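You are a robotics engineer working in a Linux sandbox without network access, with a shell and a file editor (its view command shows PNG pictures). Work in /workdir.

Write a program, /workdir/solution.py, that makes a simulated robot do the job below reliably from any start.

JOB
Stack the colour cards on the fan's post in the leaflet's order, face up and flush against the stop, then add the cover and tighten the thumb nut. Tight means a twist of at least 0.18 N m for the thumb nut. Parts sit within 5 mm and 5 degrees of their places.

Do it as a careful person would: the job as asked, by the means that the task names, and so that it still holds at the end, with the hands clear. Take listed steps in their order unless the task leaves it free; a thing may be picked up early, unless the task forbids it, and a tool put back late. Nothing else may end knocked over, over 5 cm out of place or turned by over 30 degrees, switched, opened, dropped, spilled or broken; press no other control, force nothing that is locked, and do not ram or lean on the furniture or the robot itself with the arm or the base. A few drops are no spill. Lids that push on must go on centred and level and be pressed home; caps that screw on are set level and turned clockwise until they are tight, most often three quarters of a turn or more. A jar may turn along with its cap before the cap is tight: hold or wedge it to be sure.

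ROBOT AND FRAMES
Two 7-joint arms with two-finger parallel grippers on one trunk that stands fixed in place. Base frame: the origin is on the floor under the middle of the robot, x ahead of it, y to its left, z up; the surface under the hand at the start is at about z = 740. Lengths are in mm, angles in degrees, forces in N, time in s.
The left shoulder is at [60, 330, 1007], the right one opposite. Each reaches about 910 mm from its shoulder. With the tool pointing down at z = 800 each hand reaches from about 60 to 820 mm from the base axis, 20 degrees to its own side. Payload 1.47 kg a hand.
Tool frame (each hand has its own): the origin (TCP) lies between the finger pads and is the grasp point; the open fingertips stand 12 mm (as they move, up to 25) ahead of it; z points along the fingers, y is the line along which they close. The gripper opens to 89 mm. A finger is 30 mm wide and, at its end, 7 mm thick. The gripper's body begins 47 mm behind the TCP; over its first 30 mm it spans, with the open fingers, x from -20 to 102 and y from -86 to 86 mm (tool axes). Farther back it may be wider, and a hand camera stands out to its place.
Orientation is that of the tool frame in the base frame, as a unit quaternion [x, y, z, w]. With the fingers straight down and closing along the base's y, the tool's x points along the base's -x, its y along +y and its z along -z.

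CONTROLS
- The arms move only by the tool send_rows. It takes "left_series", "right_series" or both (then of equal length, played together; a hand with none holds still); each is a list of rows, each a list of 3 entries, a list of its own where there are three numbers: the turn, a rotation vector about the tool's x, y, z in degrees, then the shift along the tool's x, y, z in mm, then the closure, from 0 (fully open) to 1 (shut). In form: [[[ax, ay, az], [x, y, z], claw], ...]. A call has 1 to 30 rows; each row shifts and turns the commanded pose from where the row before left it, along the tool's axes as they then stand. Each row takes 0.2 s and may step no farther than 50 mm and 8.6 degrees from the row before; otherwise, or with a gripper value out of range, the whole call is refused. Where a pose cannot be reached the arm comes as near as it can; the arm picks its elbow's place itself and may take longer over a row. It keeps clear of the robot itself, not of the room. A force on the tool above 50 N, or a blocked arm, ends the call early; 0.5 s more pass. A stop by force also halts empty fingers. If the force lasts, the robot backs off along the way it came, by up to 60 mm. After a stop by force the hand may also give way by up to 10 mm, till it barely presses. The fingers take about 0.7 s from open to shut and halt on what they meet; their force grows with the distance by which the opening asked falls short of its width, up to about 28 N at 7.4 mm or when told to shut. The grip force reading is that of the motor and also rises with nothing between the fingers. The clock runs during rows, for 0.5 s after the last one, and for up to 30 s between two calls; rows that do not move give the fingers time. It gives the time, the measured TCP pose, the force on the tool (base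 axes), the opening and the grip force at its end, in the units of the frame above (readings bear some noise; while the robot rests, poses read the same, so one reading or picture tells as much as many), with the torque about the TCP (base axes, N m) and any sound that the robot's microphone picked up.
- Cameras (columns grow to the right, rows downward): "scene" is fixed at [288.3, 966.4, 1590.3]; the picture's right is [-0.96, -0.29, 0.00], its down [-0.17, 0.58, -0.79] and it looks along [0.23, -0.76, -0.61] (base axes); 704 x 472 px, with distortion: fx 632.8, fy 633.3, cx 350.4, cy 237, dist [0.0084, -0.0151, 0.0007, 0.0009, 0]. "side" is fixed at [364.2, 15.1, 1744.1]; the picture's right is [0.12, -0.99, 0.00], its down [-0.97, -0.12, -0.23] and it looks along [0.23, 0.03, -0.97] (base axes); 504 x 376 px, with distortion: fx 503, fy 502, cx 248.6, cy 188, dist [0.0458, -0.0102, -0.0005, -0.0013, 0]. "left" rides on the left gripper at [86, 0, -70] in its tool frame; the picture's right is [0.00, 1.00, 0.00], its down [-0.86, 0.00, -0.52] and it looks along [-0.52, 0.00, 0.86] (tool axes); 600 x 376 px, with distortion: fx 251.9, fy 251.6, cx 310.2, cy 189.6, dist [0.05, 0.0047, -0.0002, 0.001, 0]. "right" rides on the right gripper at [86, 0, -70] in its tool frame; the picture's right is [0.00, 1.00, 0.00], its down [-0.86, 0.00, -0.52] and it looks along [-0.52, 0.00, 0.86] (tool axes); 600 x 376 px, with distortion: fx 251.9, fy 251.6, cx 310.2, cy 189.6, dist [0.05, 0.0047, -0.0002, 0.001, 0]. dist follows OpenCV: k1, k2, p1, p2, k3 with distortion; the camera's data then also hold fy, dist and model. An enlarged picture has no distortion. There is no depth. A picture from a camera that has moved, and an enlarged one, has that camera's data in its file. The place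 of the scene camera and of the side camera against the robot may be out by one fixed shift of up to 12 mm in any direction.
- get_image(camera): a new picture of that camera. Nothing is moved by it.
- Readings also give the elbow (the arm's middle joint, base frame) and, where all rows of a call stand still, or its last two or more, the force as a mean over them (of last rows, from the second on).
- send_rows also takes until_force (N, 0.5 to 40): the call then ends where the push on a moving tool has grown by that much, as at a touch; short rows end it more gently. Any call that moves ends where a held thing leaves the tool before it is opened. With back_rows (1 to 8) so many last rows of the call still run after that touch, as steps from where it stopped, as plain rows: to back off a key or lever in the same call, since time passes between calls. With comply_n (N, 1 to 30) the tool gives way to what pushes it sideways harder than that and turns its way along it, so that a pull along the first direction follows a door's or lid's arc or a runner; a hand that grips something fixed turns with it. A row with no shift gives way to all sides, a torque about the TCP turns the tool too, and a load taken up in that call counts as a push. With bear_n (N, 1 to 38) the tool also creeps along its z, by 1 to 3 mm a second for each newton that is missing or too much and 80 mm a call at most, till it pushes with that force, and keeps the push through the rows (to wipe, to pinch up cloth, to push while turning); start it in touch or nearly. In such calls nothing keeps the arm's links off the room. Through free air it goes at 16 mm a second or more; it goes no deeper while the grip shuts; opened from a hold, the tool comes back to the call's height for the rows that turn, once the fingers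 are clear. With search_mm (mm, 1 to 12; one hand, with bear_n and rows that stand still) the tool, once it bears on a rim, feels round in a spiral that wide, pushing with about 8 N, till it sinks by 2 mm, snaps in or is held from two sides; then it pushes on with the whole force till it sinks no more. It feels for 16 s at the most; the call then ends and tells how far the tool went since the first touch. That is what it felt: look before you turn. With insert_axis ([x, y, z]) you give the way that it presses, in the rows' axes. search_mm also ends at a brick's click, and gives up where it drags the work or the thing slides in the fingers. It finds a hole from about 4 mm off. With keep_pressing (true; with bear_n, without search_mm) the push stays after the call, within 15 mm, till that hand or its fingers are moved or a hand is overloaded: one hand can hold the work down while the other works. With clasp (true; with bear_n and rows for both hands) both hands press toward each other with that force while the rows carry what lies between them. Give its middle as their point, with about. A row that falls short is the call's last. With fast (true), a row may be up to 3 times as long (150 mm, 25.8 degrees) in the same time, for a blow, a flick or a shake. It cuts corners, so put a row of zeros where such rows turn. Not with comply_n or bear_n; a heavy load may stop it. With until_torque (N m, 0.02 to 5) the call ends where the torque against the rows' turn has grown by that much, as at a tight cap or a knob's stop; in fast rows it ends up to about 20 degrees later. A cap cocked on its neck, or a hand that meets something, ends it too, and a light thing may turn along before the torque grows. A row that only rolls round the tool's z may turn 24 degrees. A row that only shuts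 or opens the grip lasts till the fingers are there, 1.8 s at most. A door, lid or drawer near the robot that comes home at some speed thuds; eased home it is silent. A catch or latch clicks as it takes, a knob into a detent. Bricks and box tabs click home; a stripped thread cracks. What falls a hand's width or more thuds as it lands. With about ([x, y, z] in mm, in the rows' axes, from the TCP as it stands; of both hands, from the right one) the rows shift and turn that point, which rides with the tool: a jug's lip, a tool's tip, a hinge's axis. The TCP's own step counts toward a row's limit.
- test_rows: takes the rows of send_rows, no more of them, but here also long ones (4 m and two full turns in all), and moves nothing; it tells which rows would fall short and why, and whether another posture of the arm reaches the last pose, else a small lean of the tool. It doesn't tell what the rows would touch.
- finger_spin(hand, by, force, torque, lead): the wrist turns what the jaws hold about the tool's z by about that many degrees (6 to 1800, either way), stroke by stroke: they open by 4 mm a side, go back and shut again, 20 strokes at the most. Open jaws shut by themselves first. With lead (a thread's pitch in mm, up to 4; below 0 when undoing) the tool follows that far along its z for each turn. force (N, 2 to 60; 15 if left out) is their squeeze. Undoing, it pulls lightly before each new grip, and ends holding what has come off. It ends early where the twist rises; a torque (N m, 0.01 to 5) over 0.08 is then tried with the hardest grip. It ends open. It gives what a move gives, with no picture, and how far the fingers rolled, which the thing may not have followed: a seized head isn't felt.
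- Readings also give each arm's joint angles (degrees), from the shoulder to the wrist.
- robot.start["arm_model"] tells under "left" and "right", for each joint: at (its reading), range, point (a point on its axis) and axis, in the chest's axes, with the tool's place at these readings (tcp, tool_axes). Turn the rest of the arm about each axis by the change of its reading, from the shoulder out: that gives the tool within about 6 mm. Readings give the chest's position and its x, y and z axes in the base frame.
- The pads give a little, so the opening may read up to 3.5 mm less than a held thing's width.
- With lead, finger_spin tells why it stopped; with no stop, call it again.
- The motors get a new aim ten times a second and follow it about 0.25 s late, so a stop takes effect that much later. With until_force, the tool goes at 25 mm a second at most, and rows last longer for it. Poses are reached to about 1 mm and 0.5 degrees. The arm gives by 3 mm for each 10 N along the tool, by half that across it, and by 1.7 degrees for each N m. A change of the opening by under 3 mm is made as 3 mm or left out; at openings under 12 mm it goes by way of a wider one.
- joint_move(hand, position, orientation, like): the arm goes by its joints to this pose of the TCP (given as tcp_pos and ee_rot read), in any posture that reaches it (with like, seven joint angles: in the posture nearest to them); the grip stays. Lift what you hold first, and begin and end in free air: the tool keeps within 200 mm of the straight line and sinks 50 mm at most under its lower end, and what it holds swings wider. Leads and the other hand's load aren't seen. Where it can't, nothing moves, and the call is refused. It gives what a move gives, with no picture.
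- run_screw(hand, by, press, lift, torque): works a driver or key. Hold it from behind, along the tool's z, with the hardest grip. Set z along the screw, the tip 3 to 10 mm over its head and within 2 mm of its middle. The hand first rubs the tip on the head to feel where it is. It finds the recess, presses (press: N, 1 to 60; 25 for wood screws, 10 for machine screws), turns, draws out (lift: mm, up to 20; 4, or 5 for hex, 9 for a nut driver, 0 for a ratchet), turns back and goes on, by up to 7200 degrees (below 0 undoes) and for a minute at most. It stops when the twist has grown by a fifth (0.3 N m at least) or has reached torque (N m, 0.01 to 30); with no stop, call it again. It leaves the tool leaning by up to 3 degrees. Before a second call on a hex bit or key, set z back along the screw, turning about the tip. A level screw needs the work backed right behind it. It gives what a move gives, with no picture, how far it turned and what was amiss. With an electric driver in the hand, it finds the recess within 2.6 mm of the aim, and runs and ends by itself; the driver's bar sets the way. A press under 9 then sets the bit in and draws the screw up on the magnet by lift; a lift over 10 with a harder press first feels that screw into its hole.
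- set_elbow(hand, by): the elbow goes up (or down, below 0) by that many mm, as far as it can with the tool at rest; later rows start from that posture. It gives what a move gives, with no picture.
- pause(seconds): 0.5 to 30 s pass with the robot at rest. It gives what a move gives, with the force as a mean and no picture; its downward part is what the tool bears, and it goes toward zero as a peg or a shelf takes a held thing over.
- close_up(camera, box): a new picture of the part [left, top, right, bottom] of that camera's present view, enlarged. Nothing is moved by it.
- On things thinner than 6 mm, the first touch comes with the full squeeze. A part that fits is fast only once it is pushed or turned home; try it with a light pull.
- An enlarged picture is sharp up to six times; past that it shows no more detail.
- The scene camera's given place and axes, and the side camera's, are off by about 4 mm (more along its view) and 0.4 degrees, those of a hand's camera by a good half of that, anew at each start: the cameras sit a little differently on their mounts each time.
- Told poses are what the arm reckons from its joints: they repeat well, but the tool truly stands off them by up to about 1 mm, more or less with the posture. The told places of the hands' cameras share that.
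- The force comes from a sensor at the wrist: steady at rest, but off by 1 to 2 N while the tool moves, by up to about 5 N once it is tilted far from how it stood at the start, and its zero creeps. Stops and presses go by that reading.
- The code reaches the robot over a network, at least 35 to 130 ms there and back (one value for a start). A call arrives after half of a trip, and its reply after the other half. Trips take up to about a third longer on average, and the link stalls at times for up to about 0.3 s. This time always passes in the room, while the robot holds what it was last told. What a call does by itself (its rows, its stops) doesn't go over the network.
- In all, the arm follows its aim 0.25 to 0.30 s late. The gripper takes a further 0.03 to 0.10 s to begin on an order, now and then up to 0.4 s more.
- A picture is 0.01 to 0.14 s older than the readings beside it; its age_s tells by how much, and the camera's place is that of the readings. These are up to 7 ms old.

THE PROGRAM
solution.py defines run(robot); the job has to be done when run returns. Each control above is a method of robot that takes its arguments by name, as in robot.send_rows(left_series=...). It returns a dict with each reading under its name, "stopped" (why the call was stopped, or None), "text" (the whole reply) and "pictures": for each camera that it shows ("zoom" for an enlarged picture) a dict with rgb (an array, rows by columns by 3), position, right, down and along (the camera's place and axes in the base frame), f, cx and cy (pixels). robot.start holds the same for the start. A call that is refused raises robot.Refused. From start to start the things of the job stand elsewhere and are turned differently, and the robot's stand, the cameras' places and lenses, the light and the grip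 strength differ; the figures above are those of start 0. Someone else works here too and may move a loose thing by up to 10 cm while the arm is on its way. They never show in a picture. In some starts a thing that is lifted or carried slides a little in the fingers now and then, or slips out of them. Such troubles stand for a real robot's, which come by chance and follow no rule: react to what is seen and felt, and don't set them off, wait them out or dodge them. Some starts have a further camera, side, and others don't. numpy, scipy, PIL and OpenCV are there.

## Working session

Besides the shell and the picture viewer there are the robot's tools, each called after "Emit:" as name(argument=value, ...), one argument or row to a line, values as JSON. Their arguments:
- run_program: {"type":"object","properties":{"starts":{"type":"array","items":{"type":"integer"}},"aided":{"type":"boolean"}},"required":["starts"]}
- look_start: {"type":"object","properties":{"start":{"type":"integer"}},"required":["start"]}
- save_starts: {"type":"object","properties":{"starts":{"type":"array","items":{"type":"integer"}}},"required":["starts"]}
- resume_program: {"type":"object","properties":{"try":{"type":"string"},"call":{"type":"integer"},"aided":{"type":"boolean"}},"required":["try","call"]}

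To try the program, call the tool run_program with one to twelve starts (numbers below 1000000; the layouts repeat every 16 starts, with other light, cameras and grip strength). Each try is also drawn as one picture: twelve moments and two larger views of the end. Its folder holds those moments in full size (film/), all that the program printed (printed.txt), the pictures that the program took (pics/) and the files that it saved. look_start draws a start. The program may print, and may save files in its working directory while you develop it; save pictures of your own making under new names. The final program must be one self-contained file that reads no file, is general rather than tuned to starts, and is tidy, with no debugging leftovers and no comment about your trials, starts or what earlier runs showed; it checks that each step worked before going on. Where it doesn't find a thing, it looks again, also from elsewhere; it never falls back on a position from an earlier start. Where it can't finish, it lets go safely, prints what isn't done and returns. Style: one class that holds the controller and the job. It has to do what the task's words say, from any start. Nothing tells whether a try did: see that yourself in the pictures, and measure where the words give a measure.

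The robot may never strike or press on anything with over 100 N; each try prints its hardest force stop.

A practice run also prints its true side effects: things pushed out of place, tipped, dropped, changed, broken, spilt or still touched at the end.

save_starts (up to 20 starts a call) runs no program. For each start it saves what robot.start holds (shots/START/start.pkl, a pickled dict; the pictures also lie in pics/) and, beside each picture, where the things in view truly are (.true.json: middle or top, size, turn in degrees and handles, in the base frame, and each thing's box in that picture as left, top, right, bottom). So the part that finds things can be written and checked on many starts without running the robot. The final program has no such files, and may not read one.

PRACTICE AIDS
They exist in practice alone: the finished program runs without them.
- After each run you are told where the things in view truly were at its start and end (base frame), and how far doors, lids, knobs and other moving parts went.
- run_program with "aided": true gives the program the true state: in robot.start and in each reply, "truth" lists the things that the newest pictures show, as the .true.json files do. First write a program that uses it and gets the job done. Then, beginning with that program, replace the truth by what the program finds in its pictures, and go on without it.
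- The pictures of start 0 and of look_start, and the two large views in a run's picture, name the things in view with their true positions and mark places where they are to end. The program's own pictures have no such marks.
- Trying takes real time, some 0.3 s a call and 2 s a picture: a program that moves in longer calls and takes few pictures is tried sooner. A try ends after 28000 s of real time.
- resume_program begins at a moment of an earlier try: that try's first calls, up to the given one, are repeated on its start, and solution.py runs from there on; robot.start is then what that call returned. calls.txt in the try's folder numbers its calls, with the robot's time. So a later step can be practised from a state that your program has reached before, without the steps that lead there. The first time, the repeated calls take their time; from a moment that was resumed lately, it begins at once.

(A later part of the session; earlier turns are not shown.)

```bash
cd /workdir && cat src/d_colour.py src/f_arms.py
```

```text
# Colours, and the leaflet.

def colours_at(picture, pose, points):
    """The colours at points of a thing, or None where the picture doesn't show them all."""
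    pixels = project(picture, apply(pose, points))
    return sample(picture, pixels).reshape(-1, 3) if in_view(picture, pixels).all() else None


def shade(colours, whites):
    """A colour against a white in the same light: two hue terms and a lesser one for lightness."""
    bright = whites[whites.sum(1) >= np.percentile(whites.sum(1), 70)]
    ratio = np.median(colours, 0) / np.median(bright, 0)
    red, green, blue = ratio / ratio.sum()
    return np.array([(red - green) / 1.41, (red + green - 2 * blue) / 2.45, 0.25 * ratio.mean()])


def card_shade(picture, pose):
    """A card's colour, taken beside its white label."""
    along = np.arange(-128, -100, 2.0)
    colours = colours_at(picture, pose, grid(along, [-16, -14.5, 14.5, 16], 2))
    whites = colours_at(picture, pose, grid(along, np.arange(-7, 8, 1.0), 2))
    return None if colours is None or whites is None else shade(colours, whites)


def step_shade(picture, sheet, step):
    """The colour of the card that a step of the leaflet adds; steps count from 0."""
    corner = sheet @ frame((STEP_LEFT + STEP_WIDTH * (step % 5), STEP_TOPS[step // 5], 0))
    card = corner @ frame((26, -36.5, 0), UP * -12.5)
    colours = colours_at(picture, card, grid(np.arange(0, 22.0), [-1.5, 0, 1.5]))
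    whites = colours_at(picture, corner, grid(np.arange(20, 46, 2.0), np.arange(-24, -14, 2.0)))
    return None if colours is None or whites is None else shade(colours, whites)


def find_sheet(picture, near):
    """Seeks the leaflet behind a point on the table."""
    xs, ys = np.arange(-480, 480, 4.0), np.arange(-20, 320, 4.0)
    found = [match(picture, frame(near + [ahead, 0, 0], UP * (yaw - 90)) @ frame(turn=(SHEET_LEAN, 0, 0)),
                   xs, ys, SHEET_RIM, [0], 1)[0]
             for ahead in range(60, 420, 18) for yaw in range(-24, 25, 6)]
    found.sort(key=lambda pair: -pair[0])
    return max((best_fit([picture], sheet_edges, guess, (8, 8, 12, 2, 3, 1), 6, (10, 6, 3, 2))
                for _, guess in found[:4]), key=lambda result: result["score"])


def pair_up(wanted, offered):
    """For each wanted colour the offered one, and how much worse the next best pairing is."""
    cost = ((np.array(wanted)[:, None] - np.array(offered)[None]) ** 2).sum(-1)
    rows, columns = linear_sum_assignment(cost)
    rivals = []
    for row, column in zip(rows, columns):
        barred = cost.copy()
        barred[row, column] = 9.0
        rivals.append(barred[linear_sum_assignment(barred)].sum())
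    return columns, min(rivals) - cost[rows, columns].sum()


def brass_spots(picture, plane, xs, ys, count):
    """Places on a plane where something the size of the nut is yellower than all around it."""
    colours, seen = plan_view(picture, plane, xs, ys)
    yellow = np.log((colours[..., 1] + 12) / (colours[..., 2] + 12))
    step = xs[1] - xs[0]
    middle = cv2.GaussianBlur(yellow, (0, 0), 4.5 / step)
    around = [np.roll(middle, np.round(27 / step * point[:2]).astype(int), (0, 1))
              for point in arc(1, 0, 12)]
    score = (middle - np.sort(around, 0)[-3]) * seen
    found = []
    for _ in range(count):
        row, column = np.unravel_index(score.argmax(), score.shape)
        found.append((score[row, column], apply(plane, (xs[column], ys[row], 0))))
        cv2.circle(score, (int(column), int(row)), int(24 / step), -1.0, -1)
    return found


def settle_nut(pictures, guess):
    """Fits the nut to all the pictures together, then scores it in each and gives the last."""
    pose = best_fit(pictures, nut_edges, guess, (3, 3, 3, 8, 8, 0.1), 4, (3, 2, 1))["pose"]
    results = [fit([picture], nut_edges, pose, (1, 1, 1, 4, 4, 0.1), (1.5, 1, 0.6))
               for picture in pictures]
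    return {**results[-1], **{key: np.mean([result[key] for result in results], 0)
                              for key in ("score", "support", "in view")}}


def fit_nut(pictures, guess, doubt):
    """The nut near a guess, whichever way it lies. Only its collar tells that it is upside down."""
    turns = [(0, 0), (180, 0), *itertools.product((30, 60, 90, 120, 150), range(0, 360, 30))]
    starts = [frame(guess[:3, 3], UP * yaw) @ frame(turn=(lean, 0, 0)) for lean, yaw in turns]
    poses = [guess]
    for picture in pictures:
        rough = [best_fit([picture], nut_edges, start, (doubt, doubt, doubt, 12, 12, 0.1),
                          10 if abs(start[2, 2]) > 0.99 else 4, (5, 3, 2, 1.2)) for start in starts]
        rough.sort(key=lambda result: -result["score"])
        poses += [result["pose"] for result in rough[:4]]
    for shifts in ((0,), (-3, 0, 3)):
        results = [settle_nut(pictures, pose @ frame(UP * shift, (flip, 0, 0)))
                   for pose in poses for shift in shifts for flip in (0, 180)]
        results.sort(key=lambda result: -(
            result["score"] + 0.12 * result["support"][2] + 0.03 * result["pose"][2, 2]))
        poses = [result["pose"] for result in results[:2]]
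    return results[0]


def table_around(place, half=330.0):
    """The columns and rows of a plan view round a place."""
    return tuple(np.arange(middle - half, middle + half, 2.0) for middle in place[:2])


def is_card(result):
    sides, round_end, _, hole = result["support"]
    return (result["score"] > 0.75 and result["in view"] > 0.6
            and sides > 0.7 and round_end > 0.6 and hole > 0.35)


def middle_of(card):
    return card @ frame((-60, 0, 0))


def is_steep(card):
    """Whether a card stands too much on one long edge to be gripped by both."""
    return abs(card[2, 1]) > np.sin(np.radians(25))


def fit_card(picture, guess, doubt, slant=3.0):
    """A card near a guess, taken as level unless a slant fits clearly better."""
    flat = best_fit([picture], card_edges, level(guess), (doubt, doubt, doubt, 0.3, 0.3, 2), 8)
    if not slant or flat["score"] > 0.93 and min(flat["support"]) > 0.7:
        return flat
    free = best_fit([picture], card_edges, guess, (doubt, doubt, doubt, slant, slant, 3),
                    int(4 * slant), (6, 4, 2.5, 1.5, 1))
    return free if free["score"] > flat["score"] + 0.04 else flat


def distinct_cards(picture, results):
    """The poses of the fits that are cards, the best first and one for each line of sight."""
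    poses = []
    for result in sorted(filter(is_card, results), key=lambda result: -result["score"]):
        way = unit(middle_of(result["pose"])[:3, 3] - picture["position"])
        if all(np.linalg.norm(np.cross(way, middle_of(pose)[:3, 3] - picture["position"])) > 20
               for pose in poses):
            poses.append(result["pose"])
    return poses


def cards_in(picture, place, height, slant=3.0, half=330.0):
    """The poses of the cards that lie about level at a height."""
    rim = np.vstack([CARD_RIM, HOLE_RIM[::2]])
    area = frame(UP * height), *table_around(place, half)
    guesses = match(picture, *area, rim, np.arange(0, 360, 4), 12)
    return distinct_cards(picture, [fit_card(picture, guess, 6, slant) for _, guess in guesses])


def stray_cards_in(picture, place, fan):
    """The poses of cards that may lie on something or lean on the fan, sought by their round ends."""
    head = np.vstack([CARD_RIM[CARD_RIM[:, 0] > -44], HOLE_RIM[::2]])
    areas = [(frame(UP * (fan[2, 3] + z)), *table_around(place, 260), 10) for z in (-8, 14, 36, 58)]
    areas += [(fan @ frame((-60, 32 * side, 9), (-roll * side, 0, 0)), np.arange(-220, 220, 2.0),
               np.arange(-50, 50, 2.0), 3) for side in (1, -1) for roll in (38, 58)]
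    results = []
    for *area, count in areas:
        for _, guess in match(picture, *area, head, np.arange(0, 360, 8), count):
            rough = max((best_fit([picture], card_edges, guess @ frame(turn=(0, pitch, 0)),
                                  (4, 4, 8, 12, 6, 5), 3, (7, 4, 2.5, 1.5))
                         for pitch in range(-36, 37, 12)), key=lambda result: result["score"])
            if rough["score"] > 0.5:
                results.append(fit_card(picture, rough["pose"], 6, 6))
    return distinct_cards(picture, [result for result in results if result["score"] > 0.8])


def fans_in(picture, place, height):
    """Fits of the fan's back at the places where it may lie."""
    plates = match(picture, frame(UP * height), *table_around(place), PLATE_RIM, np.arange(0, 180, 4), 5)
    other_end = frame((-120, 0, 0), UP * 180)
    return [best_fit([picture], fan_edges, plate @ end, (4, 4, 6, 0.3, 0.3, 2), 8)
            for _, plate in plates for end in (np.eye(4), other_end)]


def nuts_in(picture, place, height):
    """Places at which the nut may lie, the likeliest first."""
    area = frame(UP * height), *table_around(place, 260)
    rings = [pose[:3, 3] for _, pose in match(picture, *area, NUT_PLAN, [0], 4)]
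    spots = [spot for _, spot in brass_spots(picture, *area, 4)]
    places = []
    for spot in itertools.chain(*zip(rings, spots)):
        if all(np.linalg.norm(spot - other) > 15 for other in places):
            places.append(spot)
    return places


class FanBuilder:
    """Drives the two arms and puts the colour fan together."""

    def __init__(self, robot):
        self.robot = robot
        self.start = self.state = robot.start
        self.aim = {hand: self.pose(hand) for hand in SIDES}
        self.start_pose = dict(self.aim)
        self.readings = dict.fromkeys(SIDES, 1)
        self.claw = dict.fromkeys(SIDES, 0.0)
        self.mount = {hand: np.zeros(3) for hand in SIDES}
        self.parked = set()
        self.fan = self.sheet = self.nut = self.taken_at = None
        self.height_felt = False
        self.cards, self.strokes = [], []
        self.stacked = self.blocks = 0

    # The arms.

    def pose(self, hand):
        turn = Rotation.from_quat(self.state[hand + "_ee_rot"]).as_rotvec(degrees=True)
        return frame(self.state[hand + "_tcp_pos"], turn)

    def opening(self, hand):
        return self.state[hand + "_opening"]

    def shoulder(self, hand):
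        return np.add(self.start["chest position"], (60.0, 330.0 * SIDES[hand], 0.0))

    def bearing(self, hand, pose):
        x, y, _ = pose[:3, 3] - self.shoulder(hand)
        return np.degrees(np.arctan2(y, x))

    def span(self, hand, pose):
        """How far the arm has to stretch for a pose."""
        wrist = apply(pose, (0, 0, -246.6)) - self.shoulder(hand)
        along = wrist @ pose[:3, 2]
        return np.hypot(np.linalg.norm(wrist - along * pose[:3, 2]) - 76.0, along)

    def strain(self, hand, poses):
        """A cost for poses near the end of reach, of the wrist's roll or far across the body."""
        span = max(self.span(hand, pose) for pose in poses)
        roll = max(abs(wrap(heading(pose) - self.bearing(hand, pose))) for pose in poses)
        across = max(-SIDES[hand] * pose[1, 3] for pose in poses)
        return (10 * max(0, span - EASY_SPAN) + span / 100 + 10 * max(0, roll - 162)
                + max(0, across - 120) / 2)

    def note(self, hand, reply):
        """Takes in a reply. Rows start from the commanded pose, which readings only scatter about."""
        self.state, aim = reply, self.aim[hand]
        if "blocked" in (reply["stopped"] or ""):
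            self.state = self.robot.set_elbow(hand=hand, by=300)
            self.blocks += 1
        pose = self.pose(hand)
        while not reply["stopped"] and apart(pose, aim) > 1.5:
            before, self.state = pose, self.robot.pause(seconds=0.5)
            if apart(before, pose := self.pose(hand)) < 0.3:
                break
        arrived = not reply["stopped"] and apart(pose, aim) < 4
        self.readings[hand] = min(self.readings[hand] + 1, 4) if arrived else 0
        change = inverse(aim) @ pose
        share = 1 / max(self.readings[hand], 1)
        self.aim[hand] = aim @ frame(share * change[:3, 3], share * turn_of(change))
        return arrived

    def path(self, hand, goal, step):
        """Poses along the straight way to a goal, rolling the wrist the way it has room."""
        start = self.aim[hand]
        yaw = wrap(heading(goal) - heading(start))
        if abs(yaw) > 20:
            roll = self.state[hand + "_joint angles"][6]
            swing = wrap(self.bearing(hand, goal) - self.bearing(hand, start))
            yaw = min(yaw, yaw - 360, yaw + 360, key=lambda a: abs(roll + SIDES[hand] * (a - swing)))
        rest = turn_of(frame(turn=-UP * yaw) @ goal @ inverse(start))
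        count = int(max(apart(goal, start) / step, (abs(yaw) + np.linalg.norm(rest)) / 8.3)) + 1
        poses = []
        for share in np.arange(1, count + 1) / count:
            pose = frame(turn=UP * yaw * share) @ frame(turn=rest * share) @ start
            pose[:3, 3] = start[:3, 3] + share * (goal[:3, 3] - start[:3, 3])
            poses.append(pose)
        return poses

    def play(self, hand, poses, **options):
        """Sends poses as rows; tells whether the hand got to the last one."""
        for first in range(0, len(poses), 30):
            rows = []
            for pose in poses[first:first + 30]:
                change = inverse(self.aim[hand]) @ pose
                rows.append([turn_of(change).tolist(), change[:3, 3].tolist(), self.claw[hand]])
                self.aim[hand] = pose
            if not self.note(hand, self.robot.send_rows(**{hand + "_series": rows}, **options)):
                return False
        return True

    def move(self, hand, goal, step=40.0, **options):
        return self.play(hand, self.path(hand, goal, step), **options)

    def bear(self, hand, rows, force, **options):
        """Plays rows while the hand keeps pushing along its fingers."""
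        self.state = self.robot.send_rows(**{hand + "_series": rows}, bear_n=force, **options)
        self.aim[hand], self.readings[hand] = self.pose(hand), 1

    def settle(self, hand, goal):
        """Moves to a goal and trims what is left over sideways."""
        aim = goal
        for _ in range(4):
            if not self.move(hand, aim, 15.0):
                return False
            error = self.pose(hand)[:3, 3] - goal[:3, 3]
            if np.hypot(error[0], error[1]) < 0.4:
                break
            aim = frame(-0.3 * error) @ goal
        return True

    def travel_height(self):
        """The TCP's height at which the fingers and what they hold pass over the fan."""
        return TABLE + 250 if self.fan is None else self.fan[2, 3] + POST_HEIGHT + 46

    def lifted(self, pose, extra=0.0):
        return raised(pose, max(0.0, self.travel_height() + extra - pose[2, 3]))

    def rise(self, hand, extra=0.0):
        aim = self.aim[hand]
        goal = self.lifted(aim, extra)
        return apart(goal, aim) < 2 or self.move(hand, goal, 25.0)

    def raise_elbow(self, hand):
        """Takes the elbow back up if it has swung aside from the line of shoulder and wrist."""
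        x, y, _ = apply(self.pose(hand), (0, 0, -170)) - self.shoulder(hand)
        ahead, aside, _ = self.state[hand + "_elbow"] - self.shoulder(hand)
        return (abs(x * aside - y * ahead) < 110 * np.hypot(x, y)
                or self.note(hand, self.robot.set_elbow(hand=hand, by=300)))

    def glide(self, hand, goal):
        """Goes up, across and down to a goal; a roll on the way would swing the elbow out."""
        def turn_to(pose):
            change = turn_of(inverse(self.aim[hand]) @ pose)
            return np.linalg.norm(change) < 2 or self.move(hand, pose)

        over = self.lifted(goal)
        return (self.rise(hand) and turn_to(unrolled(self.aim[hand])) and self.raise_elbow(hand)
                and self.move(hand, unrolled(over)) and turn_to(over)
                and (apart(over, goal) < 0.01 or self.move(hand, goal, 25.0)))

    def is_twisted(self, hand):
        """Whether an arm with an empty hand has got into a posture that leaves it little room."""
        angles = np.abs(self.state[hand + "_joint angles"])
        return max(angles[0] - 20, angles[2], angles[4] - 30) > 75 and not self.carries(hand)

    def travel(self, hand, goal):
        """Goes to a goal with the other arm out of the way."""
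        if self.blocks > 2:
            raise RuntimeError("an arm was blocked again and again")
        for side in SIDES:
            if side not in self.parked and (side != hand or self.is_twisted(side)):
                self.park(side)
        self.parked.discard(hand)
        return self.glide(hand, goal)

    def park(self, hand):
        """Takes a hand out to its own side, and the arm back to an easy posture."""
        middle = 0.0 if self.fan is None else np.clip(apply(self.fan, (-60, 0, 0))[1], -120, 120)
        goal = tool((460, middle + 380 * SIDES[hand], TABLE + 220), 90)
        self.glide(hand, goal)
        bearing = self.bearing(hand, goal)
        like = [-SIDES[hand] * bearing, -10, 0, 125, 0, 65, SIDES[hand] * (90 - bearing)]
        try:
            reply = self.robot.joint_move(
                hand=hand, position=goal[:3, 3].tolist(), like=[float(angle) for angle in like],
                orientation=Rotation.from_matrix(goal[:3, :3]).as_quat().tolist())
            self.aim[hand] = goal
            self.note(hand, reply)
        except self.robot.Refused:
            pass
        self.parked.add(hand)

    def jaws(self, hand, opening, wait=True):
        """Sets the opening: at once, or along with the next move."""
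        self.claw[hand] = float(np.clip(1 - opening / FULL_OPENING, 0, 1))
        if wait:
            self.play(hand, [self.aim[hand]])

    def holds(self, hand, width):
        asked = (1 - self.claw[hand]) * FULL_OPENING
        return asked < width - 5 and width - 4.5 < self.opening(hand) < width + 3

    def carries(self, hand):
        return any(self.holds(hand, width) for width in (40, 26, 12))

    # The cameras.

    def look(self, camera, place=None, radius=0.0):
        """A new picture, enlarged round a place if one is given."""
        if place is None:
            picture = dict(self.robot.get_image(camera=camera)["pictures"][camera])
        else:
            reply = self.robot.close_up(camera=camera, box=self.box(camera, place, radius))
            picture = dict(reply["pictures"]["zoom"])
        if camera in SIDES:
            pose = self.pose(camera)
            picture["position"] = picture["position"] + pose[:3, :3] @ self.mount[camera]
            picture["fingers"] = np.zeros(picture["rgb"].shape[:2], np.uint8)
            for points in finger_points(self.opening(camera)):
                pixels = np.round(project(picture, apply(pose, points))).astype(np.int32)
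                cv2.fillConvexPoly(picture["fingers"], cv2.convexHull(pixels), 1)
        return picture

    def box(self, camera, place, radius):
        """The part of a camera's present view that shows a ball round a place."""
        first = self.start["pictures"][camera]
        if camera in SIDES:
            place = apply(self.start_pose[camera] @ inverse(self.pose(camera)),
                          place) - self.start_pose[camera][:3, :3] @ self.mount[camera]
        size = np.array(first["rgb"].shape[1::-1])
        pixels = project(first, place + radius * np.array([first["down"], -first["down"]]))
        half = size * np.clip(np.linalg.norm(pixels[0] - pixels[1]) / size[1], 1 / 6, 1) / 2
        middle = np.clip(pixels.mean(0), half, size - half)
        return [int(edge) for edge in np.r_[middle - half, middle + half]]

    def look_down(self, place, yaw, height, hands=tuple(SIDES)):
        """The hand that has looked down on a place and its picture; None if neither gets there."""
        goal = tool((min(place[0], 640), np.clip(place[1], -430, 430), TABLE + height), yaw)
        hand = min(hands, key=lambda side: self.strain(side, [goal]))
        if self.strain(hand, [goal]) > 100:
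            return None
        self.jaws(hand, FULL_OPENING, wait=False)
        self.travel(hand, goal)
        return hand, self.look(hand)

    def views(self, places, hands=tuple(SIDES)):
        """Looks down on each of the places in turn, then again from other sides."""
        for yaw, height in ((90, 250), (-90, 250), (0, 210), (150, 290)):
            for place in places:
                if view := self.look_down(place, yaw, height, hands):
                    yield *view, place

    def search_views(self, place):
        """Views of the place where something was last, then of all round the fan."""
        around = middle_of(self.fan)[:2, 3] + ((0, 70), (0, -150), (0, 280), (-130, 70))
        return self.views([place[:2] + (0, 50), *around])

    def before_leaflet(self, point):
        """Whether a point lies clear of the leaflet, so that a hand may go there."""
        if self.sheet is None:
            return True
        x, _, z = apply(inverse(self.sheet), point)
        return z > 8 or abs(x) > 240
```

```bash
cd /workdir && sed -n 1,330p src/g_job.py
```

```text
    # Getting to know the table.

    def find_fan(self, hands=tuple(SIDES)):
        """Tries the place that the pictures agree on best, until a close look bears one out."""
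        def agreement(pose):
            return sum(result["score"] - 0.55 for result in seen if apart(result["pose"], pose) < 20)

        place = np.array([520, 0, TABLE + 21]) if self.fan is None else self.fan[:3, 3]
        seen = [result for camera in ("right", "left", "scene") if self.fan is None
                for result in fans_in(self.look(camera), place, place[2])]
        views = self.views(place[:2] + ((0, 0), (0, 180), (0, -180)), hands)
        while True:
            poses = [result["pose"] for result in seen if self.before_leaflet(result["pose"][:3, 3])]
            best = max(poses, key=agreement, default=None)
            if best is not None and agreement(best) > 0.33:
                seen = [result for result in seen if apart(result["pose"], best) >= 20]
                self.fan = frame((*best[:2, 3], place[2]), UP * heading(best))
                if self.measure_fan(hands, 8):
                    return
            elif view := next(views, None):
                seen += fans_in(view[1], view[2], place[2])
            else:
                raise RuntimeError("the fan's back was not found")

    def measure_fan(self, hands, doubt):
        """Brings the fan's pose up to date from close above it; False if it is not there."""
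        hand = min(hands, key=lambda side: self.strain(side, [self.over(side, self.fan)]))
        self.jaws(hand, FULL_OPENING, wait=False)
        self.travel(hand, self.over(hand, self.fan))
        spread = (doubt, doubt, 0.01 if self.height_felt else 5, 0.1, 0.1, 1.5)
        result = best_fit([self.look(hand)], fan_edges, self.fan, spread, 8 * doubt)
        found = result["score"] > 0.62 and min(result["support"][:2]) > 0.45
        if found:
            self.fan = level(result["pose"])
        return found

    def sight_post(self, hand):
        """Brings the post's place up to date from an enlarged picture; False if it is not there."""
        zoom = self.look(hand, apply(self.fan, UP * POST_HEIGHT), 14)
        result = best_fit([zoom], post_edges, self.fan, (2, 2, 0.6, 0.01, 0.01, 0.01), 24,
                          (2, 1, 0.6, 0.4))
        if result["support"][0] > 0.55 and result["score"] > 0.55 and result["in view"] > 0.7:
            self.fan[:2, 3] = result["pose"][:2, 3]
            return True
        self.find_fan([other for other in SIDES if other != hand])
        return False

    def over(self, hand, pose):
        """The hand's pose for a good look at a card or at the fan, leaning if it is far."""
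        options = [self.lifted(level(pose) @ tool((-45, 0, 0), 0, lean) @ frame((0, 0, -60)), 15)
                   for lean in (0, 10, 20, 30)]
        return min(options, key=lambda option: self.strain(hand, [option]) + option[2, 2] * 20)

    def leaflet_views(self):
        centre = apply(self.fan, (-60, 0, 0))
        for back, aside, height, lean in ((0, 0, 280, -45), (-40, 0, 280, -45), (30, 70, 300, -40),
                                          (-20, -70, 260, -52), (60, 0, 330, -35)):
            place = centre[:2] - [20, 0] if self.sheet is None else apply(self.sheet, (0, 0, 220))[:2]
            goal = tool((min(place[0], centre[0]) - back, place[1] + aside, TABLE + height), 180, lean)
            hand = "left" if goal[1, 3] < 0 else "right"
            self.jaws(hand, FULL_OPENING, wait=False)
            self.travel(hand, goal)
            yield self.look(hand)
        yield self.look("scene")

    def read_leaflet(self):
        """The colours that the leaflet's steps add, the cover last; the first step is the back."""
        shades = [[] for _ in range(CARD_COUNT)]
        foot = np.r_[apply(self.fan, (-60, 0, 0))[:2], TABLE + 3]
        for picture in self.leaflet_views():
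            result = find_sheet(picture, foot)
            if result["score"] < 0.6 or result["support"][1] < 0.5:
                continue
            self.sheet = result["pose"]
            for step, seen in enumerate(shades, 1):
                shade = step_shade(picture, self.sheet, step)
                if shade is not None:
                    seen.append(shade)
            if min(map(len, shades)) >= 2:
                break
        if not all(shades):
            raise RuntimeError("the leaflet could not be read")
        return [np.median(seen, 0) for seen in shades]

    def find_cards(self, wanted):
        """Finds all the cards and puts them in the order of the wanted colours."""
        cards = []
        places = middle_of(self.fan)[:2, 3] + ((0, -210), (40, 0), (0, 230))
        for _, picture, middle in self.views(places):
            cards = [card for card in cards if not self.gone(picture, card)]
            for pose in cards_in(picture, middle, self.fan[2, 3] + 2):
                shade = card_shade(picture, pose)
                if shade is None or not self.before_leaflet(pose[:3, 3]):
                    continue
                card = next((card for card in cards
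                             if apart(middle_of(card["pose"]), middle_of(pose)) < 25), None)
                if card is None:
                    cards.append(card := {"shades": []})
                card["shades"].append(shade)
                card.update(pose=pose, shade=np.median(card["shades"], 0))
            if len(cards) >= CARD_COUNT:
                order, margin = pair_up(wanted, [card["shade"] for card in cards])
                if margin > 0.003:
                    self.cards = [cards[index] for index in order]
                    return
        raise RuntimeError("the cards that the leaflet shows were not all found")

    @staticmethod
    def gone(picture, card):
        result = fit_card(picture, card["pose"], 6)
        return result["in view"] > 0.9 and result["score"] < 0.5

    def calibrate(self, hand):
        """Learns where a hand's camera sits, by looking at a card from three sides and touching it."""
        def cost(card):
            pose = card["pose"] @ frame((-60, 0, 90))
            return self.span(hand, tool(pose[:3, 3], 0)) + 20 * tilt(pose) + pose[0, 3] / 2

        for card in sorted(self.cards, key=cost)[:4]:
            middle = card["pose"] @ frame((-52, 0, 0))
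            places, turns = [], []
            self.jaws(hand, FULL_OPENING, wait=False)
            for yaw in (-90, 0, 90):
                self.travel(hand, self.lifted(tool(middle[:3, 3], yaw)))
                for pose in cards_in(self.look(hand), middle[:3, 3], middle[2, 3], 0, 120):
                    if apart(pose, card["pose"]) < 25:
                        places.append(apply(pose, (-52, 0, 2)))
                        turns.append(self.pose(hand)[:2, :2])
            if len(places) < 3:
                continue
            slopes = np.vstack([np.c_[np.eye(2), -turn] for turn in turns])
            unknown, *_ = np.linalg.lstsq(slopes, np.ravel([place[:2] for place in places]), rcond=None)
            error = np.abs(slopes @ unknown - np.ravel([place[:2] for place in places])).max()
            seen = np.mean([place[2] for place in places])
            felt = self.feel(hand, np.r_[unknown[:2], seen], 90) if error < 1.5 else None
            if felt is not None:
                self.mount[hand] += [*unknown[2:], seen - felt]
                return
        raise RuntimeError(f"the {hand} hand's camera could not be matched to its fingers")

    def feel(self, hand, place, yaw):
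        """The height at which the fingertips meet a surface near a place, felt twice alike."""
        self.jaws(hand, 20)
        tips = tool(place + UP * tip_reach(20), yaw)
        self.travel(hand, raised(tips, 14))
        heights = []
        for _ in range(4):
            if self.move(hand, raised(tips, -14), 1.5, until_force=3):
                break
            heights.append(self.pose(hand)[2, 3] - tip_reach(self.opening(hand)))
            self.move(hand, raised(self.aim[hand], 5))
            if len(heights) > 1 and abs(heights[-1] - heights[-2]) < 0.8:
                self.rise(hand)
                return np.mean(heights[-2:]) - 0.6
        self.rise(hand)
        return None

    def clutter(self, pose, opening, but=None):
        """How much of the fingers at a pose would be inside the fan or a waiting card."""
        boxes = [(card["pose"], (-141, -21, -30), (21, 21, 2))
                 for card in self.cards[self.stacked:] if card is not but]
        boxes += [(self.fan, low, high) for low, high in (
            ((-150, -34, -30), (30, 34, 0)), ((-140, -20, 0), (20, 20, 4 * self.stacked)),
            ((-5, -5, 0), (5, 5, POST_HEIGHT + 2)), ((-143, 18, 0), (-105, 30, 42)))]
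        points = apply(pose, np.vstack(finger_points(opening)))
        return sum(((local > low) & (local < high)).all(1).sum() for local, low, high in
                   ((apply(inverse(box), points), low, high) for box, low, high in boxes))

    # The cards.

    def seat(self):
        """Where the next card is to lie."""
        return self.fan @ frame(UP * (4 * self.stacked + 2))

    def on_post(self, pose):
        x, y, z = apply(inverse(self.seat()), pose[:3, 3])
        return np.hypot(x, y) < 12 and z < 9

    def stack_has_grown(self):
        """Whether the fingers feel one card more on the post than has been counted."""
        hand, = set(SIDES) - self.parked
        top = raised(self.seat(), 2)[:3, 3]
        height = self.feel(hand, top, heading(self.fan))
        return height is not None and abs(height - top[2]) < 2

    def looks_like(self, card, picture, pose):
        """Whether what lies at a pose has this card's colour, of those that may be in sight."""
        shade = card_shade(picture, pose)
        return shade is not None and card is min(
            self.cards[max(self.stacked - 1, 0):], key=lambda one: np.linalg.norm(one["shade"] - shade))

    def is_free(self, pose):
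        """Whether a card at this pose is clear of the leaflet and not one that waits its turn."""
        return self.before_leaflet(pose[:3, 3]) and all(
            apart(pose, other["pose"]) > 10 for other in self.cards[self.stacked + 1:])

    def spot_card(self, picture, place, card):
        """Seeks a card by its colour, wherever and however it has come to lie."""
        poses = [pose for pose in stray_cards_in(picture, place, self.fan)
                 if self.is_free(pose) and self.looks_like(card, picture, pose)]
        pose = min(poses, key=self.on_post, default=None)
        if pose is None or self.on_post(pose) and not self.stack_has_grown():
            return False
        card["pose"] = pose
        return True

    def shows_card(self, picture, card, doubt):
        """Whether a card lies where it is thought to; if so, its pose is brought up to date."""
        result = fit_card(picture, card["pose"], doubt, doubt)
        shown = is_card(result) and apart(result["pose"], card["pose"]) < 3 * doubt
        if shown:
            card["pose"] = result["pose"]
        return shown

    def find_card(self, card):
        """Seeks a lost card until touch or a second look, from nearer, bears it out."""
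        for hand, picture, place in self.search_views(middle_of(card["pose"])[:3, 3]):
            if not self.spot_card(picture, place, card):
                continue
            if self.on_post(card["pose"]):
                return
            view = self.look_down(middle_of(card["pose"])[:3, 3], heading(self.aim[hand]), 180)
            if view is None or (self.shows_card(view[1], card, 7) and self.is_free(card["pose"])
                                and not self.on_post(card["pose"])):
                return
        raise RuntimeError("a card is not to be found face up")

    def sight_card(self, hand, card):
        """Looks whether a card still lies where it was, and seeks it if not."""
        picture = self.look(hand)
        if self.shows_card(picture, card, 4):
            return True
        if not self.spot_card(picture, card["pose"][:3, 3], card):
            self.find_card(card)
        return False

    def lies_on_stack(self, hand, card):
        """Whether the card just let go is on the stack; it is felt for if sight leaves a doubt."""
        picture = self.look(hand)
        card["pose"] = self.seat() @ frame(turn=UP * STOP_GAP)
        return (self.shows_card(picture, card, 4) and apart(card["pose"], self.seat()) < 2.8
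                and self.looks_like(card, picture, card["pose"]) or self.stack_has_grown())

    def crowding(self, card, pose):
        """How much would be in the way of the fingers as they come down to grip a card."""
        return self.clutter(raised(pose, 24), 60, card) + self.clutter(raised(pose, 7.5), 47, card)

    def choose_grip(self, card, tried):
        """The hand and its pose in the card's frame that suit both the card's place and the post."""
        options = []
        for hand, lean, back in itertools.product(SIDES, (0, 8, -8, 15, 22, 30), (52, 65, 40, 78)):
            grip = card_grip(back, lean)
            poses = [self.lifted(card["pose"] @ grip), self.lifted(self.fan @ grip)]
            cost = (self.strain(hand, poses) + abs(lean) + 0.3 * abs(back - 52)
                    + 40 * self.crowding(card, card["pose"] @ grip)
                    + 12 * tried.count(back) - 0.01 * SIDES[hand] * card["pose"][1, 3])
            options.append((cost, hand, back, grip))
        return min(options, key=lambda option: option[0])[1:]

    def easiest(self, card, strokes):
        """The hand and the stroke of its shut fingers with the most room, and not yet tried."""
        def cost(option):
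            hand, (extra, stroke) = option
            return (extra + self.strain(hand, [self.lifted(pose) for pose in stroke])
                    + 3 * sum(self.clutter(pose, 0, card) for pose in stroke)
                    + 40 * sum(apart(stroke[0], start) < 5 for start in self.strokes))

        hand, (_, stroke) = min(itertools.product(SIDES, strokes), key=cost)
        self.strokes.append(stroke[0])
        return hand, stroke

    def let_down(self, card):
        """Rubs on the upper edge of a leaning card, so that its foot slides out."""
        flat, downhill = level(card["pose"]), -np.sign(card["pose"][2, 1])
        edge = apply(inverse(flat) @ card["pose"], [(x, -14 * downhill, 2) for x in range(-110, 0, 10)])
        hand, (touch,) = self.easiest(card, [
            (abs(x + 60) / 5, [flat @ tool((x, y + 6 * downhill, z + tip_reach(0)), 0)]) for x, y, z in edge])
        self.jaws(hand, 0)
        self.travel(hand, self.lifted(touch))
        if not self.move(hand, raised(touch, -8), 2.0, until_force=3):
            rows = [[[0, 0, 0], [2.5 * way, -0.6 * downhill, 0], 1.0] for way in [1] * 4 + [-1] * 8 + [1] * 4]
            self.bear(hand, rows, 6)
        self.rise(hand)

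    def shove(self, card):
        """Pushes a card along by its end, to where the fingers have room beside it."""
        def cost(shift):
            pose = flat @ frame((shift, 0, self.fan[2, 3] - 7 - flat[2, 3]))
            return abs(shift) + 3 * min(self.crowding(card, pose @ card_grip(back)) for back in (40, 78))

        flat, strokes = level(card["pose"]), []
        for way, end in ((1, -140), (-1, 20)):
            shift = min(way * np.arange(30, 160, 10), key=cost)
            edge = apply(inverse(flat) @ card["pose"], [(end, y, -2) for y in range(-20, 21)])
            for yaw, aside in itertools.product((90, -90), range(-21, 22, 7)):
                met = edge[np.abs(edge[:, 1] - aside) < 13, 2]
                tips = max(met.max() - 2, edge[:, 2].min() + 0.5) + tip_reach(0)
                strokes.append((cost(shift) / 2 + abs(aside), [
                    flat @ tool((edge[20, 0] + along, aside, tips), yaw)
                    for along in np.linspace(-18 * way, shift - 8 * way, 8)]))
        hand, (start, *_, end) = self.easiest(card, strokes)
        self.jaws(hand, 0)
        self.travel(hand, self.lifted(start))
        if not self.move(hand, start, 4.0, until_force=3):
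            self.move(hand, raised(self.aim[hand], 1.5))
        stroke = end[:3, 3] - start[:3, 3]
        self.move(hand, frame(stroke) @ self.aim[hand], 5.0, until_force=4)
        self.move(hand, frame(-5 * unit(stroke)) @ self.aim[hand])
        self.rise(hand)

    def make_room(self, card):
        """Brings a card that has come to lie awkwardly to where it can be gripped."""
        view = self.look_down(middle_of(card["pose"])[:3, 3], 90, 180)
        if view is None or self.sight_card(view[0], card):
            if is_steep(card["pose"]):
                self.let_down(card)
            else:
                self.shove(card)
            self.find_card(card)

    def take_card(self, hand, card, grip):
        """Grips a card by its long edges and lifts it; gives its pose in the hand, or None."""
        self.jaws(hand, 48)
        self.move(hand, card["pose"] @ grip, 4.0, until_force=4)
        self.jaws(hand, 28)
        held = inverse(self.pose(hand)) @ card["pose"]
        if apart(card["pose"], self.seat()) > 100:
            self.taken_at = self.pose(hand)
        if self.holds(hand, 40):
            self.rise(hand, 1.6 * tilt(card["pose"]))
```

```bash
cd /workdir && sed -n 331,800p src/g_job.py
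```

```text
        if self.holds(hand, 40):
            return held
        self.jaws(hand, 48)
        self.rise(hand)
        return None

    def card_in_hand(self, hand, held):
        """A held card's pose in the hand as it is now, or None if it is not there."""
        if not self.holds(hand, 40):
            return None
        picture, guess = self.look(hand), self.pose(hand) @ held
        for spread, tries in (((1, 0.5, 2.5, 1, 1.5, 0.4), 12), ((4, 1, 5, 5, 10, 1), 80)):
            result = best_fit([picture], card_edges, guess, spread, tries)
            if is_card(result) and result["score"] > 0.8:
                break
        return inverse(self.pose(hand)) @ result["pose"] if is_card(result) else held

    def beside_post(self, hand, held):
        """Where to hold a card's hole, off the post, so that the camera sees the post past it."""
        camera = apply(inverse(self.start_pose[hand]), self.start["pictures"][hand]["position"])
        eye = apply(inverse(held), camera)
        back = 28 + (28 - eye[0]) * 24 / eye[2]
        return (-back, 0) if apply(held, (back, 0, -24))[0] < camera[0] else (0, 32)

    def thread(self, hand, held):
        """Puts a held card's hole over the post and lowers it; False if the card is lost."""
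        def holding_at(height, shift):
            return self.fan @ frame((*shift, height + 2), UP * STOP_GAP) @ inverse(held)

        for shift in NUDGES:
            self.travel(hand, holding_at(POST_HEIGHT + 22, self.beside_post(hand, held)))
            if (held := self.card_in_hand(hand, held)) is None:
                return False
            if not self.sight_post(hand):
                continue
            self.move(hand, holding_at(POST_HEIGHT + 18, shift))
            self.settle(hand, holding_at(POST_HEIGHT + 5, shift))
            before, held = held, self.card_in_hand(hand, held)
            if held is None:
                return False
            if apart(before, held) > 0.5:
                self.settle(hand, holding_at(POST_HEIGHT + 5, shift))
            tips = apply(inverse(held), [(x, 0, tip_reach(40)) for x in (-15, 15)])[:, 2].min()
            lowest = 4 * self.stacked + max(0.5, -tips - 0.5)
            if self.move(hand, holding_at(max(lowest, POST_HEIGHT - 7), shift), 2.0, until_force=5):
                self.move(hand, holding_at(lowest, (0, 0)), 5.0, until_force=5)
            if not self.holds(hand, 40):
                return False
            underside = apply(inverse(self.fan) @ self.pose(hand) @ held, (0, 0, -2))[2]
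            if underside < max(lowest + 2, POST_HEIGHT - 5):
                return True
        raise RuntimeError("a card's hole would not go onto the post")

    def add_card(self, card):
        tried, misses = [], 0
        for _ in range(20):
            if self.on_post(card["pose"]):
                return
            hand, back, grip = self.choose_grip(card, tried)
            if misses > 2 or is_steep(card["pose"]) or self.crowding(card, card["pose"] @ grip):
                misses = 0
                self.make_room(card)
                continue
            self.jaws(hand, 60, wait=False)
            self.travel(hand, self.lifted(card["pose"] @ grip, 1.6 * tilt(card["pose"])))
            if not self.sight_card(hand, card) or self.crowding(card, card["pose"] @ grip):
                continue
            near = self.move(hand, card["pose"] @ raised(grip, 24), 5.0, until_force=5)
            if near and not self.sight_card(hand, card):
                continue
            tried.append(back)
            held = self.take_card(hand, card, grip) if near else None
            if held is None:
                misses += 1
                continue
            threaded = self.thread(hand, held)
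            card["pose"] = level(self.pose(hand) @ held)
            self.jaws(hand, 50)
            self.rise(hand)
            if threaded and self.lies_on_stack(hand, card):
                return
            self.find_card(card)
        raise RuntimeError("a card could not be brought onto the post")

    def stack_cards(self):
        for card in self.cards:
            self.add_card(card)
            self.stacked += 1
            if card is self.cards[-2] or abs(wrap(heading(card["pose"]) - heading(self.fan))) > 4.5:
                self.square_stack()

    def pinch(self, along, middle, opening):
        """Shuts the fingers across the stack; gives its width there, or None if they are held up."""
        goal = self.fan @ tool((along, middle, 1.5 + tip_reach(opening + 6)), 0)
        hand = min(SIDES, key=lambda side: self.strain(side, [self.lifted(goal)]))
        self.jaws(hand, 80, wait=False)
        self.travel(hand, raised(goal, 60))
        self.move(hand, goal, 5.0, until_force=4)
        width = None
        if apart(self.pose(hand), goal) < 4:
            self.jaws(hand, opening)
            width = self.opening(hand)
            self.jaws(hand, 62)
        self.rise(hand)
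        return width

    def square_stack(self):
        """Gathers the cards between the fingers, then closes them up against the stop."""
        for _ in range(3):
            if self.pinch(-50, -0.5, 43) is None:
                self.pinch(-18, -0.5, 42)
                continue
            width = self.pinch(-124, STOP_THICKNESS / 2, 37 + STOP_THICKNESS)
            if width is not None and width < 41.5 + STOP_THICKNESS:
                return
        raise RuntimeError("the cards would not come flush against the stop")

    # The thumb nut.

    def spot_nut(self, hand, picture, place):
        """Takes an enlarged look at each likely place, on the stack and round it."""
        def over_stack(spot):
            x, y, _ = apply(inverse(self.fan), spot)
            return -145 < x < 25 and abs(y) < 24

        high = nuts_in(picture, place, self.fan[2, 3] + POST_HEIGHT)
        low = nuts_in(picture, place, self.fan[2, 3] - 2)
        for spot in [*filter(over_stack, high[:3]), *filter(self.before_leaflet, low[:5])]:
            result = fit_nut([self.look(hand, spot, 36)], frame(spot), 6)
            if result["score"] > 0.76 and result["in view"] > 0.9:
                self.nut = result["pose"]
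                return True
        return False

    def find_nut(self, tried):
        """Seeks the nut until a close look bears it out."""
        place = apply(self.fan, (-140, 80, 0)) if self.nut is None else self.nut[:3, 3]
        for view in self.search_views(place):
            if self.spot_nut(*view) and self.measure_nut(*self.nut_grip(tried)):
                return
        raise RuntimeError("the thumb nut was not found")

    def nut_grip(self, tried, hands=tuple(SIDES)):
        """The hand and its pose for taking the nut: across its rim, unless the fan is in the way."""
        slant, options = tilt(self.nut), []
        yaw, turn_cost, shift, depth = heading(self.fan), 1 / 60, 0, 5.5
        if 10 < slant < 170:
            yaw, turn_cost = np.degrees(np.arctan2(self.nut[1, 2], self.nut[0, 2])), 1
            shift, depth = (7 if slant < 105 else -7) * (-1) ** (tried // 2), 6.5
        lean, depth = (-20, 0) if slant > 120 else (0, depth)
        post = self.lifted(self.fan @ tool((0, 0, 0), 0))
        for hand, turn in itertools.product(hands, range(-180, 180, 15)):
            tips = frame(self.nut[:3, 3], UP * (yaw + turn)) @ tool((shift, 0, -depth), 0, lean)
            goal = tips @ frame(-UP * tip_reach(26))
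            options.append((self.strain(hand, [self.lifted(goal), post]) + turn_cost * abs(turn)
                            + 5 * self.clutter(goal, 44), hand, goal))
        return min(options, key=lambda option: option[0])[1:]

    def measure_nut(self, hand, goal):
        """Looks at the nut from two sides, the second time from above the grip."""
        yaw = heading(goal)
        side = min(yaw - 80, yaw + 80, key=lambda a: abs(wrap(a - self.bearing(hand, goal))))
        zooms = []
        self.jaws(hand, 60, wait=False)
        for angle in (side, yaw):
            self.travel(hand, self.lifted(tool(self.nut[:3, 3] + UP * 75, angle)))
            zooms.append(self.look(hand, self.nut[:3, 3], 28))
        result = fit_nut(zooms, self.nut, 3)
        if result["score"] > 0.75:
            self.nut = result["pose"]
        return result["score"] > 0.75

    def nut_in_hand(self, hand, held):
        """The held nut's pose in the hand as it is now, or None if it is not there."""
        if not self.holds(hand, 26):
            return None
        guess = self.pose(hand) @ held
        result = best_fit([self.look(hand, guess[:3, 3], 26)], nut_edges, guess, (2, 0.7, 3, 2, 6, 0.1), 30,
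                          (3, 2, 1, 0.6))
        return inverse(self.pose(hand)) @ result["pose"] if result["score"] > 0.6 else held

    def lay_nut(self, hand, held):
        """Sets the held nut down before the fan, turned as far towards upright as the hand can."""
        def grip(yaw, lean):
            pose = tool((0, 0, 0), yaw, lean)
            return frame(spot - apply(pose, held[:3, 3])) @ pose

        spot = apply(self.fan, (-60, 85, 4))
        needed = np.degrees(np.arctan2(held[0, 2], -held[2, 2]))
        lean = np.clip((needed + 45) % 360 - 45, -15, 50 if -45 < needed < 120 else 66)
        goal = min((grip(yaw, lean) for yaw in (-45 * SIDES[hand], -70 * SIDES[hand], 0)),
                   key=lambda pose: self.strain(hand, [pose]) // 10)
        self.travel(hand, raised(goal, 15))
        self.move(hand, raised(goal, -10), 2.5, until_force=3)
        self.nut = level(self.pose(hand) @ held)
        self.jaws(hand, 46)
        self.rise(hand)

    def start_nut(self, hand, held):
        """Sets the held nut on the post and turns it into the thread; tells whether it is there."""
        def holding_at(height, ahead=0.0):
            pose = self.fan @ tool((0, 0, 0), 0)
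            return frame(apply(self.fan, (-ahead, 0, height + 8.5)) - pose[:3, :3] @ held[:3, 3] - pose[:3, 3]) @ pose

        for _ in range(4):
            self.travel(hand, holding_at(POST_HEIGHT + 12, 42))
            if (held := self.nut_in_hand(hand, held)) is None:
                return False
            if tilt(self.pose(hand) @ held) > 4 or np.hypot(*held[:2, 3]) > 4:
                self.lay_nut(hand, held)
                return False
            if not self.sight_post(hand):
                continue
            self.move(hand, holding_at(POST_HEIGHT + 12))
            self.settle(hand, holding_at(POST_HEIGHT + 2))
            rows = [[[0, 0, 0], [0, 0, 0], self.claw[hand]]] * 6 + [[[0, 0, 12], [0, 0, 0], self.claw[hand]]] * 6
            self.bear(hand, rows, 4, about=held[:3, 3].tolist())
            if not self.holds(hand, 26):
                return False
            self.nut = self.pose(hand) @ held
            if self.nut_gap() < 8.6:
                self.jaws(hand, 40)
                return True
        raise RuntimeError("the thumb nut would not go onto the post")

    def nut_gap(self):
        """How far the nut's collar is above the cover."""
        return apply(inverse(self.fan), self.nut[:3, 3])[2] - 8.5 - 4 * CARD_COUNT

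    def nut_on_post(self):
        off = inverse(self.fan) @ self.nut
        return np.hypot(*off[:2, 3]) < 3 and tilt(off) < 12 and -2 < self.nut_gap() < 10

    def take_nut(self, hand, goal):
        """Grips the nut and lifts it; gives its pose in the hand, or None."""
        self.jaws(hand, 40)
        if self.move(hand, raised(goal, 22), 5.0, until_force=5):
            self.move(hand, goal, 4.0, until_force=4)
            self.jaws(hand, 4)
            self.taken_at = self.pose(hand)
            if self.carries(hand) and self.rise(hand):
                return inverse(self.taken_at) @ self.nut
            self.jaws(hand, 40)
        return None

    def fetch_nut(self):
        """Brings the nut onto the post from wherever and however it lies."""
        for tried in range(14):
            self.find_nut(tried)
            if self.nut_on_post():
                return
            hand, goal = self.nut_grip(tried)
            if hand in self.parked or abs(wrap(heading(goal) - heading(self.aim[hand]))) > 25:
                if not self.measure_nut(hand, goal):
                    continue
                hand, goal = self.nut_grip(tried, [hand])
            held = self.take_nut(hand, goal)
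            if held is not None and tilt(self.nut) > 10:
                self.lay_nut(hand, held)
            elif held is not None and self.start_nut(hand, held):
                return
        raise RuntimeError("the thumb nut could not be brought onto the post")

    def centre_on_nut(self, hand):
        """Brings the open fingers round the nut on the post; False if it is not seen there."""
        guess = level(self.nut)
        self.move(hand, tool(guess[:3, 3] + UP * (tip_reach(26) - 5.5), heading(self.aim[hand])))
        result = best_fit([self.look(hand, guess[:3, 3], 26)], nut_edges, guess, (1.5, 1.5, 3, 2, 2, 0.1), 20,
                          (3, 2, 1, 0.6))
        self.nut = result["pose"]
        return result["score"] > 0.6 and self.nut_on_post() and self.settle(
            hand, tool(self.nut[:3, 3] + UP * (tip_reach(26) - 5.5), heading(self.aim[hand])))

    def tighten_nut(self):
        """Runs the nut down and tries its twist; False if it has left the post."""
        over = self.lifted(tool(self.nut[:3, 3], heading(self.fan)))
        hand = min(SIDES, key=lambda side: self.strain(side, [over]) + 5 * (side in self.parked))
        self.jaws(hand, 40, wait=False)
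        self.travel(hand, over)
        for _ in range(10):
            if not self.centre_on_nut(hand):
                self.rise(hand)
                return False
            height = self.pose(hand)[2, 3]
            reply = self.robot.finger_spin(hand=hand, by=1800, force=15, torque=TWIST, lead=1.0)
            self.state = reply
            self.aim[hand], self.readings[hand] = self.pose(hand), 1
            self.nut = raised(self.nut, self.pose(hand)[2, 3] - height)
            self.jaws(hand, 40)
            if "twist" in (reply["stopped"] or "") and self.centre_on_nut(hand) and self.nut_gap() < 1.5:
                if self.resists(hand):
                    self.rise(hand)
                    return True
        raise RuntimeError("the thumb nut would not come tight")

    def resists(self, hand):
        """Whether the nut stands a clockwise twist of the tight value."""
        self.jaws(hand, 12)
        poses = [self.aim[hand] @ frame(turn=UP * angle) for angle in np.arange(2, 41, 2)]
        stopped = self.holds(hand, 26) and not self.play(hand, poses, until_torque=TWIST)
        tight = stopped and "torque" in (self.state["stopped"] or "")
        self.jaws(hand, 40)
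        return tight

    def fasten(self):
        for _ in range(4):
            self.fetch_nut()
            self.square_stack()
            if self.tighten_nut():
                return
        raise RuntimeError("the thumb nut would not stay on the post")

    # The whole job.

    def prepare(self):
        self.find_fan()
        self.find_cards(self.read_leaflet())
        for hand in SIDES:
            self.calibrate(hand)
        if not self.measure_fan(SIDES, 6):
            self.find_fan()
        hand, = set(SIDES) - self.parked
        height = self.feel(hand, apply(self.fan, (-50, 0, 0)), heading(self.fan))
        if height is None:
            raise RuntimeError("the fan's back could not be felt")
        self.fan[2, 3], self.height_felt = height, True
        if not self.measure_fan([hand], 3):
            self.find_fan()

    def clear_away(self):
        """Puts down whatever is still held, and takes both hands out of the way."""
        for hand in SIDES:
            if self.carries(hand):
                self.travel(hand, raised(self.taken_at, 30))
                self.move(hand, self.taken_at, 4.0, until_force=4)
                self.jaws(hand, 56)
            if hand not in self.parked:
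                self.park(hand)

    def work(self):
        steps = [("read the leaflet and find the parts", self.prepare),
                 ("stack the cards against the stop and add the cover", self.stack_cards),
                 ("tighten the thumb nut", self.fasten)]
        try:
            while steps:
                steps[0][1]()
                steps.pop(0)
        except (RuntimeError, self.robot.Refused) as reason:
            print(f"Stopped with {self.stacked} of {CARD_COUNT} cards on the post: {reason}.")
            print("Not done: " + "; ".join(name for name, _ in steps) + ".")
        self.clear_away()


def run(robot):
    FanBuilder(robot).work()
```

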